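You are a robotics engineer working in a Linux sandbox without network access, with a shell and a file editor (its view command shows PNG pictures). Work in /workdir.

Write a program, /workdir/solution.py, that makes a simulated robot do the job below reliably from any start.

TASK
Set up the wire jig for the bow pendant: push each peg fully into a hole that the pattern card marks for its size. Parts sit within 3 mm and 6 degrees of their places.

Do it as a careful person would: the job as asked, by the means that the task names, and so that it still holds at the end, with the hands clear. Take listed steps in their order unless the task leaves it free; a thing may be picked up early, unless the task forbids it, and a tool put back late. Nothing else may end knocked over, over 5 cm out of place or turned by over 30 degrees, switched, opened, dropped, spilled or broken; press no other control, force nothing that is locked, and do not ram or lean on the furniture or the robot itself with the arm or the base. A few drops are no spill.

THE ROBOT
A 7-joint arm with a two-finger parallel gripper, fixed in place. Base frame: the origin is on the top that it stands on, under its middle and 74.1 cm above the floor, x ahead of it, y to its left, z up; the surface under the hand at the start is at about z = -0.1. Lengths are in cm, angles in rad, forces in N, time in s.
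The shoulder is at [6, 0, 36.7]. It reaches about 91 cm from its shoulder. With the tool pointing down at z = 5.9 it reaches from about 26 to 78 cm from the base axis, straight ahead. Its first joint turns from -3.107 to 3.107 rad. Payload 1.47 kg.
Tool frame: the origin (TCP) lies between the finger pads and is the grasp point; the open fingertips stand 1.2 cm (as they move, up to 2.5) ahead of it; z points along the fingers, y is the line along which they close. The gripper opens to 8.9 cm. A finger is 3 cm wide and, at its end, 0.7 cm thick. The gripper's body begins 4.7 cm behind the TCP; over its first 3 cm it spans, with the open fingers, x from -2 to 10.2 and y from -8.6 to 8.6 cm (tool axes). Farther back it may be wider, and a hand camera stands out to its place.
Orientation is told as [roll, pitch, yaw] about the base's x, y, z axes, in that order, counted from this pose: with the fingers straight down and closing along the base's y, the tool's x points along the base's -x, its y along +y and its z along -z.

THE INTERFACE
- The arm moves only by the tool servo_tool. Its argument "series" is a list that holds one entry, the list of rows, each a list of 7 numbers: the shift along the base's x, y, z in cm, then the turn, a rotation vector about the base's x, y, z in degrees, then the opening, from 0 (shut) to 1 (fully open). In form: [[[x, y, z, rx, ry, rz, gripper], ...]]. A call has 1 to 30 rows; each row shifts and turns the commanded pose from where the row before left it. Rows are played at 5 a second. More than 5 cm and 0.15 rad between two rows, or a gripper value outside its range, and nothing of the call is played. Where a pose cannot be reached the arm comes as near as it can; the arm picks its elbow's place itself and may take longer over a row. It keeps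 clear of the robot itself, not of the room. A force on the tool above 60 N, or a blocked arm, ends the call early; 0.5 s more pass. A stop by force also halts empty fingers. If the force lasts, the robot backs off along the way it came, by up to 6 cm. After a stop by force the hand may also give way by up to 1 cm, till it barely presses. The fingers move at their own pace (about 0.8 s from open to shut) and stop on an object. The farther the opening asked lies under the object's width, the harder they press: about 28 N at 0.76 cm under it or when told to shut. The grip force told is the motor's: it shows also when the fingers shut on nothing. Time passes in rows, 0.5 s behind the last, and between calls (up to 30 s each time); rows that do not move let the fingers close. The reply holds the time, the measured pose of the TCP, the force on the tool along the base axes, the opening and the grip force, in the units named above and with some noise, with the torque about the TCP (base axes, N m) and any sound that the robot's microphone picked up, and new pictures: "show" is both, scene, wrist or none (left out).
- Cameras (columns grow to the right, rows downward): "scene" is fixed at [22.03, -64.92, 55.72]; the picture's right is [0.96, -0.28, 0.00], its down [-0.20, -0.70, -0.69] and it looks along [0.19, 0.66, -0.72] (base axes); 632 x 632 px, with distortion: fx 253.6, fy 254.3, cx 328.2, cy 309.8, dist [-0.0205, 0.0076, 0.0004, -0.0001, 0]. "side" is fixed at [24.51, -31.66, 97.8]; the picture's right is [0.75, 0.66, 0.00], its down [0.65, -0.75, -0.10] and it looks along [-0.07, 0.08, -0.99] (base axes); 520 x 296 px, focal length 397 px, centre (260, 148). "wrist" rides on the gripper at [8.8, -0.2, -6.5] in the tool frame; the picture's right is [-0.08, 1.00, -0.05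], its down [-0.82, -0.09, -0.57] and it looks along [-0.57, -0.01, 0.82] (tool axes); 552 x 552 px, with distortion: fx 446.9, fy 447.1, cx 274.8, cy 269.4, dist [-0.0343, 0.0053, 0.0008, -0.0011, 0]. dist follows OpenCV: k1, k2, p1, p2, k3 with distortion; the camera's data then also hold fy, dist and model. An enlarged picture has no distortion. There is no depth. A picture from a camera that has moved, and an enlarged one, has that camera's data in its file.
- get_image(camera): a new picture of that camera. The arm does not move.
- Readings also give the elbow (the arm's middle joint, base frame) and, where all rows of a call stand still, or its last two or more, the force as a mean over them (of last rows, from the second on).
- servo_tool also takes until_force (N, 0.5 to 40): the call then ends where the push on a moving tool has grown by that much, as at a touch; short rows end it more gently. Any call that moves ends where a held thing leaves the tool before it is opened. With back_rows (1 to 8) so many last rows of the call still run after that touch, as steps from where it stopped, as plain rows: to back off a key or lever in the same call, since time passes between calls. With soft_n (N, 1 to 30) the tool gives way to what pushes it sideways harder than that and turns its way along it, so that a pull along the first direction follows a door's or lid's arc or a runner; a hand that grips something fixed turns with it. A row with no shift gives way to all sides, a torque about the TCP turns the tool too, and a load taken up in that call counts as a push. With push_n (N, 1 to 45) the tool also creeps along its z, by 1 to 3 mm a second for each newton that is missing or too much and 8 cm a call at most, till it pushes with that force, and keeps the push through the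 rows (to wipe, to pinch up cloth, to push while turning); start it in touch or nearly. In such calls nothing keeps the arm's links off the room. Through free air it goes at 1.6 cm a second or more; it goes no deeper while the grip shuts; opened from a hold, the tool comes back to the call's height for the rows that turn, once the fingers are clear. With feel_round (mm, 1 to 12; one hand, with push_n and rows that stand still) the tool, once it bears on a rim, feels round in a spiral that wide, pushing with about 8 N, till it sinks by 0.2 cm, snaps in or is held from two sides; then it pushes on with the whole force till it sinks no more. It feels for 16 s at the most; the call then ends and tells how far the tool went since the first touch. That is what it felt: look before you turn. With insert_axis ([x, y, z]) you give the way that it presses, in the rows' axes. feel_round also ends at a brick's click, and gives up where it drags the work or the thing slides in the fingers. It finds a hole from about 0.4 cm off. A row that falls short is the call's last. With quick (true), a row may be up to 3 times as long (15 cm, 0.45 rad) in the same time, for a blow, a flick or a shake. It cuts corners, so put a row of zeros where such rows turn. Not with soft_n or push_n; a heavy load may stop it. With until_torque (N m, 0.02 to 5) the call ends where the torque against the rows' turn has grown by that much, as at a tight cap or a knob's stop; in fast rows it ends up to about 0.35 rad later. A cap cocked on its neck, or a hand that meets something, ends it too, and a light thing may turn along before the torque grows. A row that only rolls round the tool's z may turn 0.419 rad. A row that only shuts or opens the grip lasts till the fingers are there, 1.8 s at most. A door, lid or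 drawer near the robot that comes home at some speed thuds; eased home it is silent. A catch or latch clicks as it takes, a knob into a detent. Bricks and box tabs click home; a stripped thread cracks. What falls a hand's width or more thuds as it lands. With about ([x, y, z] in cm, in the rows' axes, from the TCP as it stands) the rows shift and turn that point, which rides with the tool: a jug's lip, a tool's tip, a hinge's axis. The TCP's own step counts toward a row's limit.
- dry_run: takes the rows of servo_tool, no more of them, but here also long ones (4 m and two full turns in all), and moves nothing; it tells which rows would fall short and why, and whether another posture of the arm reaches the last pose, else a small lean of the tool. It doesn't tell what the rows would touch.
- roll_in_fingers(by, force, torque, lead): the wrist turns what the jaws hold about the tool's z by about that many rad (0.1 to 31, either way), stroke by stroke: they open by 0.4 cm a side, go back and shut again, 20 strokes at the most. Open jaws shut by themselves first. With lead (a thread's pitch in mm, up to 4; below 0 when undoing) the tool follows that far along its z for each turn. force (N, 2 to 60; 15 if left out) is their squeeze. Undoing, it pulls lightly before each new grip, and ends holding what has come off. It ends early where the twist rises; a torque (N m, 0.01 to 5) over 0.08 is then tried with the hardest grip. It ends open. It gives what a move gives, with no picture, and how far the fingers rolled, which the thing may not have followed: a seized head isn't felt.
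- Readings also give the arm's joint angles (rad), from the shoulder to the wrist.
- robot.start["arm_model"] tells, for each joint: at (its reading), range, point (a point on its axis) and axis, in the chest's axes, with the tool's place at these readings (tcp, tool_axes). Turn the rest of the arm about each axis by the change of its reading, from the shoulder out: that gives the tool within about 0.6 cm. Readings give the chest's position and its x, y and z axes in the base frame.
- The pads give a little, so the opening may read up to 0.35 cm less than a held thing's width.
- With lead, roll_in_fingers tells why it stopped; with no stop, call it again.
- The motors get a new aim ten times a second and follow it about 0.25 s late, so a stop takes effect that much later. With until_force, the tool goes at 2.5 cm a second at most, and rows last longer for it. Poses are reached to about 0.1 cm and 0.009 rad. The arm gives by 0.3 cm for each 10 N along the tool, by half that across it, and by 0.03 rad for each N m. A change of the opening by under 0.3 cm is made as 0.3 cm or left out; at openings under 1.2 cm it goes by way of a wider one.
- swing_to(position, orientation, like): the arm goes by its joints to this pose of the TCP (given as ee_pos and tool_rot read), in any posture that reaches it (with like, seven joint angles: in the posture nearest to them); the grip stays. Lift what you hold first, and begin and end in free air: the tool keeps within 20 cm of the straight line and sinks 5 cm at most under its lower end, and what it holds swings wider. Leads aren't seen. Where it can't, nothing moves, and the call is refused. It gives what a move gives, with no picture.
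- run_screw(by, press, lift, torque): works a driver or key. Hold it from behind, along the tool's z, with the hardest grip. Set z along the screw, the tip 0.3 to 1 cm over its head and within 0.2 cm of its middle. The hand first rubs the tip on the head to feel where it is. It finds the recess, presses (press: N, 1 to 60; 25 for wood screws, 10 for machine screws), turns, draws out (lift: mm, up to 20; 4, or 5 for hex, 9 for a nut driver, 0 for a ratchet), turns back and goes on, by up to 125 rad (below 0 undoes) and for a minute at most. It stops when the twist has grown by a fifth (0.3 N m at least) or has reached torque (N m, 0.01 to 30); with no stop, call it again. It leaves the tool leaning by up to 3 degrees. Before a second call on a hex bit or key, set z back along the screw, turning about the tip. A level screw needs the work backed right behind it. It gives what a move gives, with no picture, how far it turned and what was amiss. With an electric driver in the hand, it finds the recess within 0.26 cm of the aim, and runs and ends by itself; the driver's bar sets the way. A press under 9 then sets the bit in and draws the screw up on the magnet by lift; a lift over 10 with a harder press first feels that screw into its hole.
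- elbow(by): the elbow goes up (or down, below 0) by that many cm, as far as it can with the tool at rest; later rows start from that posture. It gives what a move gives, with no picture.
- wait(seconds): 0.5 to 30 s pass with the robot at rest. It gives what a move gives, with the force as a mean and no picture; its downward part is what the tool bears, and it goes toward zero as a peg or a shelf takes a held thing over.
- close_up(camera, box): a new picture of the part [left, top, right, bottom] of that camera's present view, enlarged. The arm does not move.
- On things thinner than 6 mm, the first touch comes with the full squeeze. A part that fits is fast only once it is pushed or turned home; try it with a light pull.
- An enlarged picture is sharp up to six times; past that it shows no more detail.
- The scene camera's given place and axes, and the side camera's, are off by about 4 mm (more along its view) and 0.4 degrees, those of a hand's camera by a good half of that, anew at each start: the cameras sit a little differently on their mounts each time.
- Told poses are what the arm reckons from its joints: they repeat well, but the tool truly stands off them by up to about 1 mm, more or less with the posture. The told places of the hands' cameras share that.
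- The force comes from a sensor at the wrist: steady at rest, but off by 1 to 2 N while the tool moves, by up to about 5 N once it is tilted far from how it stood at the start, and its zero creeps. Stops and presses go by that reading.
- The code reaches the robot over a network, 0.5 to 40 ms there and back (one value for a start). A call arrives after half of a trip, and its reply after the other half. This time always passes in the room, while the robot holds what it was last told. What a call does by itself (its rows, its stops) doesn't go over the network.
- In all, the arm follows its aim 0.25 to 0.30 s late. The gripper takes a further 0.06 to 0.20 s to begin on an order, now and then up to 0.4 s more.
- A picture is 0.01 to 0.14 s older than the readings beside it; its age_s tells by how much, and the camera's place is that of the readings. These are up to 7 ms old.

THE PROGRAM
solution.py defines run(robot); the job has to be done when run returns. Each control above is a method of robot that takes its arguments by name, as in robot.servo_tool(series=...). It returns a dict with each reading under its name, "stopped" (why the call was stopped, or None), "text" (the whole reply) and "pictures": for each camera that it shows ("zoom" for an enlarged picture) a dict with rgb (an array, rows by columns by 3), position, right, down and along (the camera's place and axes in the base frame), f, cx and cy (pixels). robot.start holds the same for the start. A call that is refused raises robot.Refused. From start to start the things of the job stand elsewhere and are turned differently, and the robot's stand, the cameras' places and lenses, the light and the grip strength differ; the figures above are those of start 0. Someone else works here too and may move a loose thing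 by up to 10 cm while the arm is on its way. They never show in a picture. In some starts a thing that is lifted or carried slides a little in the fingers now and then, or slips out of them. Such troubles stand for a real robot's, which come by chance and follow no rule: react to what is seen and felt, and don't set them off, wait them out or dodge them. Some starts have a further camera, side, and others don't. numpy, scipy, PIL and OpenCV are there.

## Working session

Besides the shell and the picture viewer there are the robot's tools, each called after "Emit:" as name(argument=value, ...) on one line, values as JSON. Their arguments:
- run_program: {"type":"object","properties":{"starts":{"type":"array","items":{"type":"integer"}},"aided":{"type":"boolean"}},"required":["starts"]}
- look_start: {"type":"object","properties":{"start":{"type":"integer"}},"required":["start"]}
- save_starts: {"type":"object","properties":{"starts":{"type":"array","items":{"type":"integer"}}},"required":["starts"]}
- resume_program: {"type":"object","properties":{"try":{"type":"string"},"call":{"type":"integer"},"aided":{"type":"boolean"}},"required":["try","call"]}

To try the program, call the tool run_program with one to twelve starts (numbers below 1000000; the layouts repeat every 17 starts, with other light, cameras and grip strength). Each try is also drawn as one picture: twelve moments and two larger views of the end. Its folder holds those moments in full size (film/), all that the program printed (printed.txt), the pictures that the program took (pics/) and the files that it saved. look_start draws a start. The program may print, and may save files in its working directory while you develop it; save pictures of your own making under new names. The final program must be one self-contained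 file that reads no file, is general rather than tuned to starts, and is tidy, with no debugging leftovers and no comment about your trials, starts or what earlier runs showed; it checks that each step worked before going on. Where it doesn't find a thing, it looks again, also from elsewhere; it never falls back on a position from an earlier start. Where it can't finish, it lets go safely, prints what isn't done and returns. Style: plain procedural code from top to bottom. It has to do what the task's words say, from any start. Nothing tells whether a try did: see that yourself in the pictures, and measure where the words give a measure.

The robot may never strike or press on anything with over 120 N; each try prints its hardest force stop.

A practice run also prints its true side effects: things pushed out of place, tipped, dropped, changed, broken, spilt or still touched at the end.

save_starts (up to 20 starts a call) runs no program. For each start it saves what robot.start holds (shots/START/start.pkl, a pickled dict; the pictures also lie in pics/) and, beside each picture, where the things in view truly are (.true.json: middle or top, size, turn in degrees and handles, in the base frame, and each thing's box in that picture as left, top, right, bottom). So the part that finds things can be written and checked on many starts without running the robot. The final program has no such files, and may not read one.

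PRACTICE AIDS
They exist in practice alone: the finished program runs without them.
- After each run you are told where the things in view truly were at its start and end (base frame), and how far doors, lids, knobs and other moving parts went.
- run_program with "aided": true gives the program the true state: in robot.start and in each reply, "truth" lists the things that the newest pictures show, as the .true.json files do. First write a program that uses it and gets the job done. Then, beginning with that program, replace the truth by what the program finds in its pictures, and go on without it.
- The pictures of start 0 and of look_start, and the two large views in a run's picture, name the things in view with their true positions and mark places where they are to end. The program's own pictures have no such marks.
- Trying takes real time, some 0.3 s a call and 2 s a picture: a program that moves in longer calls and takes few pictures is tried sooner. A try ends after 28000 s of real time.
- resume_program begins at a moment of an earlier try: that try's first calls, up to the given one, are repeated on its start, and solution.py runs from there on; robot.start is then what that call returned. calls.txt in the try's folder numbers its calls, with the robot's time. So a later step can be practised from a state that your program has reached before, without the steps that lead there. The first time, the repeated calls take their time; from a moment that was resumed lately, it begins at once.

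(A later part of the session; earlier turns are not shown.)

Emit:
run_program(starts=[211,212,213,214,215,216])

```text
start 211: the program ran to its end; ended at 890 s after 555 calls; force stops 0; side effects: none; picture: runs/037_start211/film.png
truly, at the start (base frame, cm): wire jig plate middle [31.4, -35.6, -0.2], turned 168.0 degrees; small peg middle [55.3, -29.4, 1.2], turned 110.0 degrees; medium peg middle [54.9, -34.6, 1.2], turned -164.0 degrees; small peg middle [57.6, -40.0, 0.4], turned -167.0 degrees; large peg middle [46.4, -38.5, 0.4], turned -26.0 degrees; small peg middle [45.6, -44.6, 0.4], turned -162.0 degrees; medium peg middle [59.1, -32.8, 0.4], turned 117.0 degrees; medium peg middle [14.5, -21.2, 0.4], turned 31.0 degrees; small peg middle [4.3, -40.7, 0.4], turned -4.0 degrees; large peg middle [8.5, -42.9, 0.4], turned 65.0 degrees; small peg middle [15.3, -44.0, 0.4], turned 154.0 degrees; medium peg middle [16.9, -29.7, 0.4], turned -136.0 degrees; small peg middle [4.8, -28.9, 0.4], turned 141.0 degrees; pattern card middle [25.7, -57.8, 12.3], turned 173.0 degrees; right peg block middle [10.7, -32.4, -0.1], turned 175.0 degrees; left peg block middle [52.6, -35.7, -0.1], turned 175.0 degrees
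truly, at the end (base frame, cm): wire jig plate middle [31.4, -35.6, -0.2], turned 168.0 degrees; small peg middle [30.2, -31.3, 1.1], turned 111.0 degrees; medium peg middle [35.8, -34.5, 1.1], turned -179.0 degrees; small peg middle [34.2, -32.1, 1.1], turned -91.0 degrees; large peg middle [25.0, -36.4, 1.1], turned -41.0 degrees; small peg middle [39.8, -35.3, 1.1], turned -162.0 degrees; medium peg middle [30.6, -39.6, 1.0], turned 88.0 degrees; medium peg middle [31.4, -35.7, 1.1], turned 34.0 degrees; small peg middle [34.6, -40.5, 1.1], turned 41.0 degrees; large peg middle [37.0, -38.9, 1.1], turned 95.0 degrees; small peg middle [26.6, -38.8, 1.1], turned 169.0 degrees; medium peg middle [27.8, -32.8, 1.1], turned -121.0 degrees; small peg middle [23.8, -32.0, 1.1], turned 171.0 degrees; pattern card middle [25.7, -57.8, 12.3], turned 173.0 degrees; left peg block middle [52.6, -35.7, -0.1], turned 176.0 degrees; right peg block middle [10.7, -32.4, -0.1], turned 175.0 degrees
All 12 pegs are pushed home in their marked holes.

start 212: the program ran to its end; ended at 1124 s after 698 calls; force stops 0; side effects: none; picture: runs/037_start212/film.png
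truly, at the start (base frame, cm): wire jig plate middle [25.6, 34.1, 0.1], turned -79.0 degrees; small peg middle [35.6, 64.5, 0.7], turned 57.0 degrees; medium peg middle [30.1, 52.2, 0.7], turned 136.0 degrees; small peg middle [23.0, 63.5, 0.7], turned 67.0 degrees; large peg middle [21.4, 54.9, 1.5], turned 135.0 degrees; small peg middle [23.0, 51.0, 0.7], turned 113.0 degrees; medium peg middle [36.5, 57.8, 0.1], turned -89.0 degrees; medium peg middle [35.8, 9.8, 0.7], turned 13.0 degrees; small peg middle [33.3, 21.3, -0.1], turned 95.0 degrees; large peg middle [39.9, 10.3, 0.7], turned -36.0 degrees; small peg middle [17.1, 16.6, -0.1], turned -88.0 degrees; medium peg middle [18.3, 10.7, 0.7], turned -177.0 degrees; small peg middle [40.5, 16.4, 0.7], turned -178.0 degrees; right peg block middle [29.2, 15.8, 0.2], turned 96.0 degrees; left peg block middle [25.1, 57.5, 0.2], turned -84.0 degrees; pattern card middle [50.5, 42.3, 12.6], turned -86.0 degrees
truly, at the end (base frame, cm): wire jig plate middle [25.6, 34.1, 0.1], turned -79.0 degrees; small peg middle [21.2, 35.3, 1.3], turned 53.0 degrees; medium peg middle [29.7, 34.9, 1.3], turned 121.0 degrees; small peg middle [22.0, 31.2, 1.3], turned 82.0 degrees; large peg middle [26.4, 40.6, 1.3], turned 165.0 degrees; small peg middle [28.9, 39.0, 1.3], turned 98.0 degrees; medium peg middle [22.8, 37.7, 1.3], turned -158.0 degrees; medium peg middle [25.6, 34.1, 1.3], turned 56.0 degrees; small peg middle [30.5, 30.8, 1.3], turned 105.0 degrees; large peg middle [28.9, 28.4, 1.3], turned -67.0 degrees; small peg middle [22.0, 41.8, 1.4], turned 7.0 degrees; medium peg middle [24.4, 29.6, 1.3], turned 169.0 degrees; small peg middle [25.3, 25.5, 1.3], turned -149.0 degrees; right peg block middle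 [29.2, 15.8, 0.2], turned 96.0 degrees; pattern card middle [50.5, 42.3, 12.6], turned -86.0 degrees; left peg block middle [25.1, 57.6, 0.2], turned -84.0 degrees
All 12 pegs are pushed home in their marked holes.

start 213: the program ran to its end; ended at 1094 s after 667 calls; force stops 0; side effects: none; picture: runs/037_start213/film.png
truly, at the start (base frame, cm): wire jig plate middle [31.2, 24.6, 0.5], turned 91.0 degrees; small peg middle [21.4, 51.3, 1.1], turned -22.0 degrees; medium peg middle [31.5, 40.2, 1.1], turned 5.0 degrees; small peg middle [34.0, 52.6, 1.1], turned 102.0 degrees; large peg middle [19.8, 43.1, 2.0], turned -10.0 degrees; small peg middle [20.9, 39.6, 1.1], turned 24.0 degrees; medium peg middle [29.5, 52.1, 1.1], turned -55.0 degrees; medium peg middle [36.9, 9.4, 1.1], turned 174.0 degrees; small peg middle [25.6, 5.9, 2.0], turned 123.0 degrees; large peg middle [30.8, 6.4, 2.0], turned -144.0 degrees; small peg middle [28.6, -2.5, 1.1], turned -62.0 degrees; medium peg middle [20.4, 8.6, 1.1], turned -110.0 degrees; small peg middle [34.1, -1.9, 1.1], turned -145.0 degrees; pattern card middle [51.2, 19.2, 13.1], turned -85.0 degrees; left peg block middle [23.5, 45.7, 0.6], turned -85.0 degrees; brooch back middle [29.0, 62.7, 3.5], turned -54.0 degrees
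truly, at the end (base frame, cm): wire jig plate middle [31.2, 24.6, 0.5], turned 91.0 degrees; small peg middle [35.2, 26.7, 1.8], turned -161.0 degrees; medium peg middle [33.1, 28.7, 1.8], turned -10.0 degrees; small peg middle [35.2, 22.6, 1.8], turned 85.0 degrees; large peg middle [29.0, 30.6, 1.8], turned -56.0 degrees; small peg middle [27.0, 28.6, 1.8], turned -18.0 degrees; medium peg middle [31.2, 24.6, 1.8], turned -85.0 degrees; medium peg middle [33.3, 20.5, 1.8], turned -171.0 degrees; small peg middle [27.1, 20.4, 1.8], turned 138.0 degrees; large peg middle [29.2, 18.4, 1.8], turned -147.0 degrees; small peg middle [33.1, 32.7, 1.8], turned 180.0 degrees; medium peg middle [27.1, 24.5, 1.8], turned -124.0 degrees; small peg middle [33.3, 16.5, 1.8], turned -115.0 degrees; pattern card middle [51.2, 19.2, 13.1], turned -85.0 degrees; left peg block middle [23.5, 45.7, 0.6], turned -85.0 degrees; right peg block middle [27.0, 3.8, 0.6], turned -85.0 degrees
All 12 pegs are pushed home in their marked holes.

start 214: the program ran to its end; ended at 958 s after 620 calls; force stops 0; side effects: none; picture: runs/037_start214/film.png
truly, at the start (base frame, cm): wire jig plate middle [31.5, -27.3, 0.0], turned -86.0 degrees; small peg middle [39.3, -2.0, 0.6], turned -135.0 degrees; medium peg middle [34.8, -1.4, 0.6], turned -7.0 degrees; small peg middle [42.2, -7.0, 0.6], turned -123.0 degrees; large peg middle [27.9, -1.1, 0.6], turned -52.0 degrees; small peg middle [32.2, -9.7, 1.5], turned 95.0 degrees; medium peg middle [30.7, -13.6, 0.6], turned -167.0 degrees; medium peg middle [31.8, -55.8, 0.6], turned 103.0 degrees; small peg middle [40.4, -51.4, 0.6], turned 113.0 degrees; large peg middle [37.9, -55.2, 0.6], turned 163.0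 degrees; small peg middle [39.5, -43.6, 0.6], turned -98.0 degrees; medium peg middle [28.5, -55.5, 0.6], turned -83.0 degrees; small peg middle [33.4, -42.9, 0.6], turned -103.0 degrees; right peg block middle [29.9, -49.4, 0.1], turned -91.0 degrees; left peg block middle [30.9, -7.4, 0.1], turned -91.0 degrees; pattern card middle [54.8, -36.1, 12.5], turned -87.0 degrees
truly, at the end (base frame, cm): wire jig plate middle [31.5, -27.3, 0.0], turned -86.0 degrees; small peg middle [27.4, -29.7, 1.3], turned 180.0 degrees; medium peg middle [35.6, -27.0, 1.3], turned -52.0 degrees; small peg middle [35.3, -22.8, 1.3], turned -167.0 degrees; large peg middle [33.1, -20.9, 1.3], turned -96.0 degrees; small peg middle [28.8, -19.2, 1.3], turned 81.0 degrees; medium peg middle [29.1, -23.3, 1.3], turned 177.0 degrees; medium peg middle [29.7, -31.6, 1.3], turned 87.0 degrees; small peg middle [27.1, -25.5, 1.3], turned -67.0 degrees; large peg middle [34.0, -33.4, 1.3], turned 163.0 degrees; small peg middle [35.9, -31.2, 1.3], turned -98.0 degrees; medium peg middle [31.4, -27.3, 1.3], turned -67.0 degrees; small peg middle [30.0, -35.8, 1.3], turned -103.0 degrees; pattern card middle [54.8, -36.1, 12.5], turned -87.0 degrees; left peg block middle [30.9, -7.4, 0.1], turned -91.0 degrees; right peg block middle [29.9, -49.4, 0.1], turned -91.0 degrees
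All 12 pegs are pushed home in their marked holes.

start 215: the program ran to its end; ended at 989 s after 590 calls; force stops 0; side effects: none; picture: runs/037_start215/film.png
truly, at the start (base frame, cm): wire jig plate middle [29.3, -14.2, 0.4], turned -92.0 degrees; small peg middle [26.4, 0.3, 1.0], turned -96.0 degrees; medium peg middle [22.3, 12.5, 1.0], turned 165.0 degrees; small peg middle [30.3, 13.1, 1.0], turned -138.0 degrees; large peg middle [23.4, 4.0, 1.9], turned -151.0 degrees; small peg middle [38.3, 5.2, 1.0], turned 129.0 degrees; medium peg middle [36.4, 12.9, 1.0], turned 150.0 degrees; medium peg middle [41.2, -40.7, 1.0], turned -136.0 degrees; small peg middle [31.3, -41.9, 1.0], turned -15.0 degrees; large peg middle [42.1, -30.1, 0.6], turned 96.0 degrees; small peg middle [19.2, -30.3, 1.0], turned 99.0 degrees; medium peg middle [18.1, -38.4, 1.0], turned 125.0 degrees; small peg middle [28.4, -27.8, 0.2], turned 179.0 degrees; pattern card middle [52.8, -12.5, 12.8], turned -86.0 degrees; left peg block middle [27.3, 6.5, 0.5], turned -87.0 degrees; brooch back middle [33.8, 22.7, 3.1], turned -107.0 degrees
truly, at the end (base frame, cm): wire jig plate middle [29.3, -14.2, 0.4], turned -92.0 degrees; small peg middle [33.7, -10.0, 1.7], turned 23.0 degrees; medium peg middle [27.3, -9.9, 1.7], turned 121.0 degrees; small peg middle [27.4, -5.6, 1.7], turned -123.0 degrees; large peg middle [31.6, -7.9, 1.7], turned -166.0 degrees; small peg middle [33.5, -18.6, 1.7], turned -157.0 degrees; medium peg middle [27.1, -18.4, 1.7], turned 61.0 degrees; medium peg middle [29.3, -14.2, 1.7], turned -61.0 degrees; small peg middle [25.1, -11.9, 1.7], turned -150.0 degrees; large peg middle [31.3, -20.6, 1.7], turned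 114.0 degrees; small peg middle [26.9, -22.7, 1.7], turned 114.0 degrees; medium peg middle [33.6, -14.3, 1.7], turned 170.0 degrees; small peg middle [25.0, -16.2, 1.7], turned 161.0 degrees; pattern card middle [52.8, -12.5, 12.8], turned -86.0 degrees; right peg block middle [30.8, -33.9, 0.5], turned -87.0 degrees; left peg block middle [27.3, 6.5, 0.5], turned -87.0 degrees
All 12 pegs are pushed home in their marked holes.

start 216: the program ran to its end; ended at 1130 s after 690 calls; force stops 0; side effects: none; picture: runs/037_start216/film.png
truly, at the start (base frame, cm): wire jig plate middle [27.9, -28.7, 0.4], turned -100.0 degrees; small peg middle [38.4, -14.5, 1.0], turned 162.0 degrees; medium peg middle [33.4, -2.0, 1.0], turned 158.0 degrees; small peg middle [28.7, -1.4, 0.2], turned 176.0 degrees; large peg middle [24.6, -1.0, 1.0], turned -99.0 degrees; small peg middle [38.5, -10.6, 0.2], turned -99.0 degrees; medium peg middle [39.4, -1.8, 1.0], turned -61.0 degrees; medium peg middle [22.4, -42.7, 1.0], turned -170.0 degrees; small peg middle [37.3, -48.7, 1.0], turned 5.0 degrees; large peg middle [13.1, -45.8, 0.7], turned -94.0 degrees; small peg middle [27.5, -43.0, 1.0], turned 51.0 degrees; medium peg middle [19.6, -55.0, 1.0], turned 112.0 degrees; small peg middle [29.4, -56.1, 1.0], turned -111.0 degrees; right peg block middle [25.9, -49.3, 0.5], turned -93.0 degrees
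truly, at the end (base frame, cm): wire jig plate middle [27.9, -28.7, 0.4], turned -100.0 degrees; small peg middle [27.2, -19.5, 1.8], turned 147.0 degrees; medium peg middle [26.5, -23.9, 1.8], turned 113.0 degrees; small peg middle [23.1, -30.1, 1.8], turned 91.0 degrees; large peg middle [29.0, -35.6, 1.8], turned -84.0 degrees; small peg middle [24.2, -37.1, 1.8], turned -123.0 degrees; medium peg middle [27.9, -28.6, 1.8], turned -106.0 degrees; medium peg middle [32.3, -29.4, 1.8], turned -154.0 degrees; small peg middle [23.9, -25.7, 1.8], turned 5.0 degrees; large peg middle [31.2, -22.5, 1.8], turned -141.0 degrees; small peg middle [31.5, -33.8, 1.8], turned 65.0 degrees; medium peg middle [24.9, -32.7, 1.8], turned 127.0 degrees; small peg middle [33.1, -25.0, 1.8], turned -81.0 degrees; right peg block middle [25.9, -49.3, 0.5], turned -93.0 degrees; left peg block middle [26.5, -9.1, 0.5], turned -92.0 degrees; pattern card middle [51.8, -27.5, 12.8], turned -91.0 degrees
All 12 pegs are pushed home in their marked holes.
```

```bash
cd /workdir && cat > dev/verify037.py <<'EOF'
import numpy as np
R={
211:((31.4,-35.6,-0.2,168),"s 30.2 -31.3 1.1;m 35.8 -34.5 1.1;s 34.2 -32.1 1.1;l 25.0 -36.4 1.1;s 39.8 -35.3 1.1;m 30.6 -39.6 1.0;m 31.4 -35.7 1.1;s 34.6 -40.5 1.1;l 37.0 -38.9 1.1;s 26.6 -38.8 1.1;m 27.8 -32.8 1.1;s 23.8 -32.0 1.1"),
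212:((25.6,34.1,0.1,-79),"s 21.2 35.3 1.3;m 29.7 34.9 1.3;s 22.0 31.2 1.3;l 26.4 40.6 1.3;s 28.9 39.0 1.3;m 22.8 37.7 1.3;m 25.6 34.1 1.3;s 30.5 30.8 1.3;l 28.9 28.4 1.3;s 22.0 41.8 1.4;m 24.4 29.6 1.3;s 25.3 25.5 1.3"),
213:((31.2,24.6,0.5,91),"s 35.2 26.7 1.8;m 33.1 28.7 1.8;s 35.2 22.6 1.8;l 29.0 30.6 1.8;s 27.0 28.6 1.8;m 31.2 24.6 1.8;m 33.3 20.5 1.8;s 27.1 20.4 1.8;l 29.2 18.4 1.8;s 33.1 32.7 1.8;m 27.1 24.5 1.8;s 33.3 16.5 1.8"),
214:((31.5,-27.3,0.0,-86),"s 27.4 -29.7 1.3;m 35.6 -27.0 1.3;s 35.3 -22.8 1.3;l 33.1 -20.9 1.3;s 28.8 -19.2 1.3;m 29.1 -23.3 1.3;m 29.7 -31.6 1.3;s 27.1 -25.5 1.3;l 34.0 -33.4 1.3;s 35.9 -31.2 1.3;m 31.4 -27.3 1.3;s 30.0 -35.8 1.3"),
215:((29.3,-14.2,0.4,-92),"s 33.7 -10.0 1.7;m 27.3 -9.9 1.7;s 27.4 -5.6 1.7;l 31.6 -7.9 1.7;s 33.5 -18.6 1.7;m 27.1 -18.4 1.7;m 29.3 -14.2 1.7;s 25.1 -11.9 1.7;l 31.3 -20.6 1.7;s 26.9 -22.7 1.7;m 33.6 -14.3 1.7;s 25.0 -16.2 1.7"),
216:((27.9,-28.7,0.4,-100),"s 27.2 -19.5 1.8;m 26.5 -23.9 1.8;s 23.1 -30.1 1.8;l 29.0 -35.6 1.8;s 24.2 -37.1 1.8;m 27.9 -28.6 1.8;m 32.3 -29.4 1.8;s 23.9 -25.7 1.8;l 31.2 -22.5 1.8;s 31.5 -33.8 1.8;m 24.9 -32.7 1.8;s 33.1 -25.0 1.8"),
}
for k,((x,y,z,a),s) in R.items():
    a=np.radians(a); c,sn=np.cos(a),np.sin(a)
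    P=[(p.split()[0],*map(float,p.split()[1:])) for p in s.split(';')]
    uv=np.array([[c*(p[1]-x)+sn*(p[2]-y),-sn*(p[1]-x)+c*(p[2]-y)] for p in P])
    pitch=(uv[:,0].max()-uv[:,0].min())/8
    g=uv/pitch; gi=np.round(g).astype(int)
    out={}
    for p,(i,j) in zip(P,gi): out.setdefault(p[0],[]).append("ABCDE"[2-j]+str(i+5))
    print(k,{q:sorted(v) for q,v in sorted(out.items())},"max off %.2f cm"%(np.abs(g-gi).max()*pitch),"dz",sorted({round(p[3]-z,1) for p in P}))
EOF
python3 dev/verify037.py; for d in runs/036_* runs/037_*; do echo "== $d"; cat $d/printed.txt | head -8; grep -il -E "thud|leaves the tool|left the tool|slip" $d/calls.txt; done; head -5 runs/037_start212/calls.txt; ls runs/037_start212
```

```text
211 {'l': ['B2', 'B8'], 'm': ['A5', 'C5', 'D3', 'D7'], 's': ['A3', 'A7', 'D1', 'D9', 'E4', 'E6']} max off 0.13 cm dz [1.2, 1.3]
212 {'l': ['B2', 'B8'], 'm': ['A5', 'C5', 'D3', 'D7'], 's': ['A3', 'A7', 'D1', 'D9', 'E4', 'E6']} max off 0.14 cm dz [1.2, 1.3]
213 {'l': ['B2', 'B8'], 'm': ['A5', 'C5', 'D3', 'D7'], 's': ['A3', 'A7', 'D1', 'D9', 'E4', 'E6']} max off 0.12 cm dz [1.3]
214 {'l': ['B2', 'B8'], 'm': ['A5', 'C5', 'D3', 'D7'], 's': ['A3', 'A7', 'D1', 'D9', 'E4', 'E6']} max off 0.10 cm dz [1.3]
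215 {'l': ['B2', 'B8'], 'm': ['A5', 'C5', 'D3', 'D7'], 's': ['A3', 'A7', 'D1', 'D9', 'E4', 'E6']} max off 0.09 cm dz [1.3]
216 {'l': ['B2', 'B8'], 'm': ['A5', 'C5', 'D3', 'D7'], 's': ['A3', 'A7', 'D1', 'D9', 'E4', 'E6']} max off 0.10 cm dz [1.4]
== runs/036_start206
All 12 pegs are pushed home in their marked holes.
== runs/036_start207
All 12 pegs are pushed home in their marked holes.
== runs/036_start208
All 12 pegs are pushed home in their marked holes.
== runs/036_start209
All 12 pegs are pushed home in their marked holes.
== runs/036_start210
All 12 pegs are pushed home in their marked holes.
== runs/036_start219
All 12 pegs are pushed home in their marked holes.
== runs/037_start211
All 12 pegs are pushed home in their marked holes.
== runs/037_start212
All 12 pegs are pushed home in their marked holes.
== runs/037_start213
All 12 pegs are pushed home in their marked holes.
== runs/037_start214
All 12 pegs are pushed home in their marked holes.
== runs/037_start215
All 12 pegs are pushed home in their marked holes.
== runs/037_start216
All 12 pegs are pushed home in their marked holes.
1 1.7 s swing_to
2 2.5 s servo_tool
3 5.0 s swing_to
4 5.7 s servo_tool
5 7.2 s swing_to
calls.txt
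film
film.png
pics
printed.txt
solution.py
```

View /workdir/runs/037_start213/film.png

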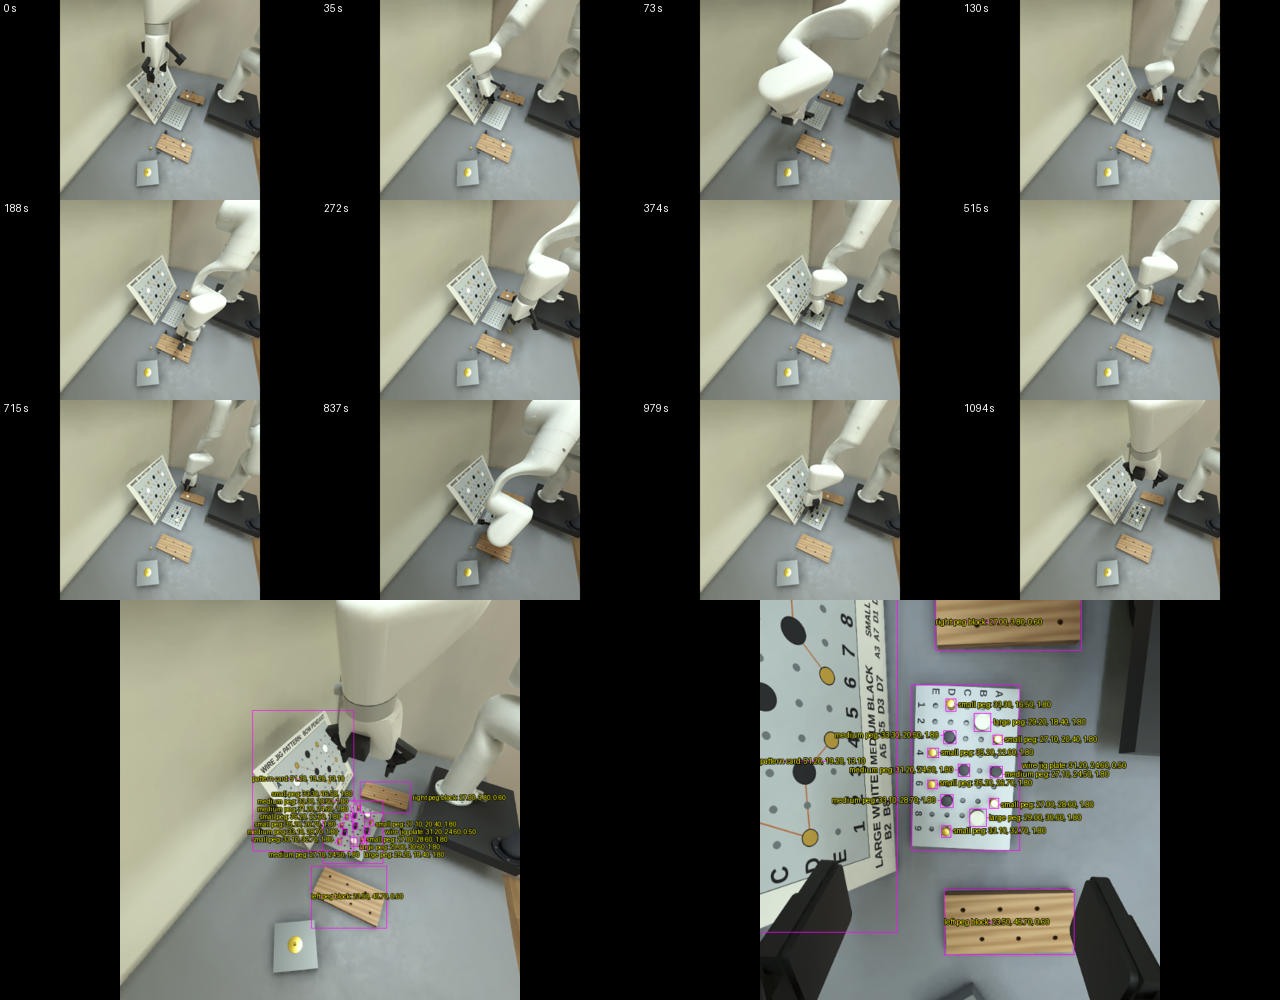

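```bash
cd /workdir && cmp solution.py runs/037_start216/solution.py && cmp solution.py runs/036_start206/solution.py && echo same && python3 -m py_compile solution.py && grep -n -E "open\(|imwrite|imread|np\.load|np\.save|pickle|truth" solution.py; grep -n -E "^(import|from) " solution.py
```

```text
same
5:import itertools
6:import math
7:from types import SimpleNamespace as Record
9:import cv2
10:import numpy as np
11:from scipy.optimize import least_squares
12:from scipy.spatial.transform import Rotation
```

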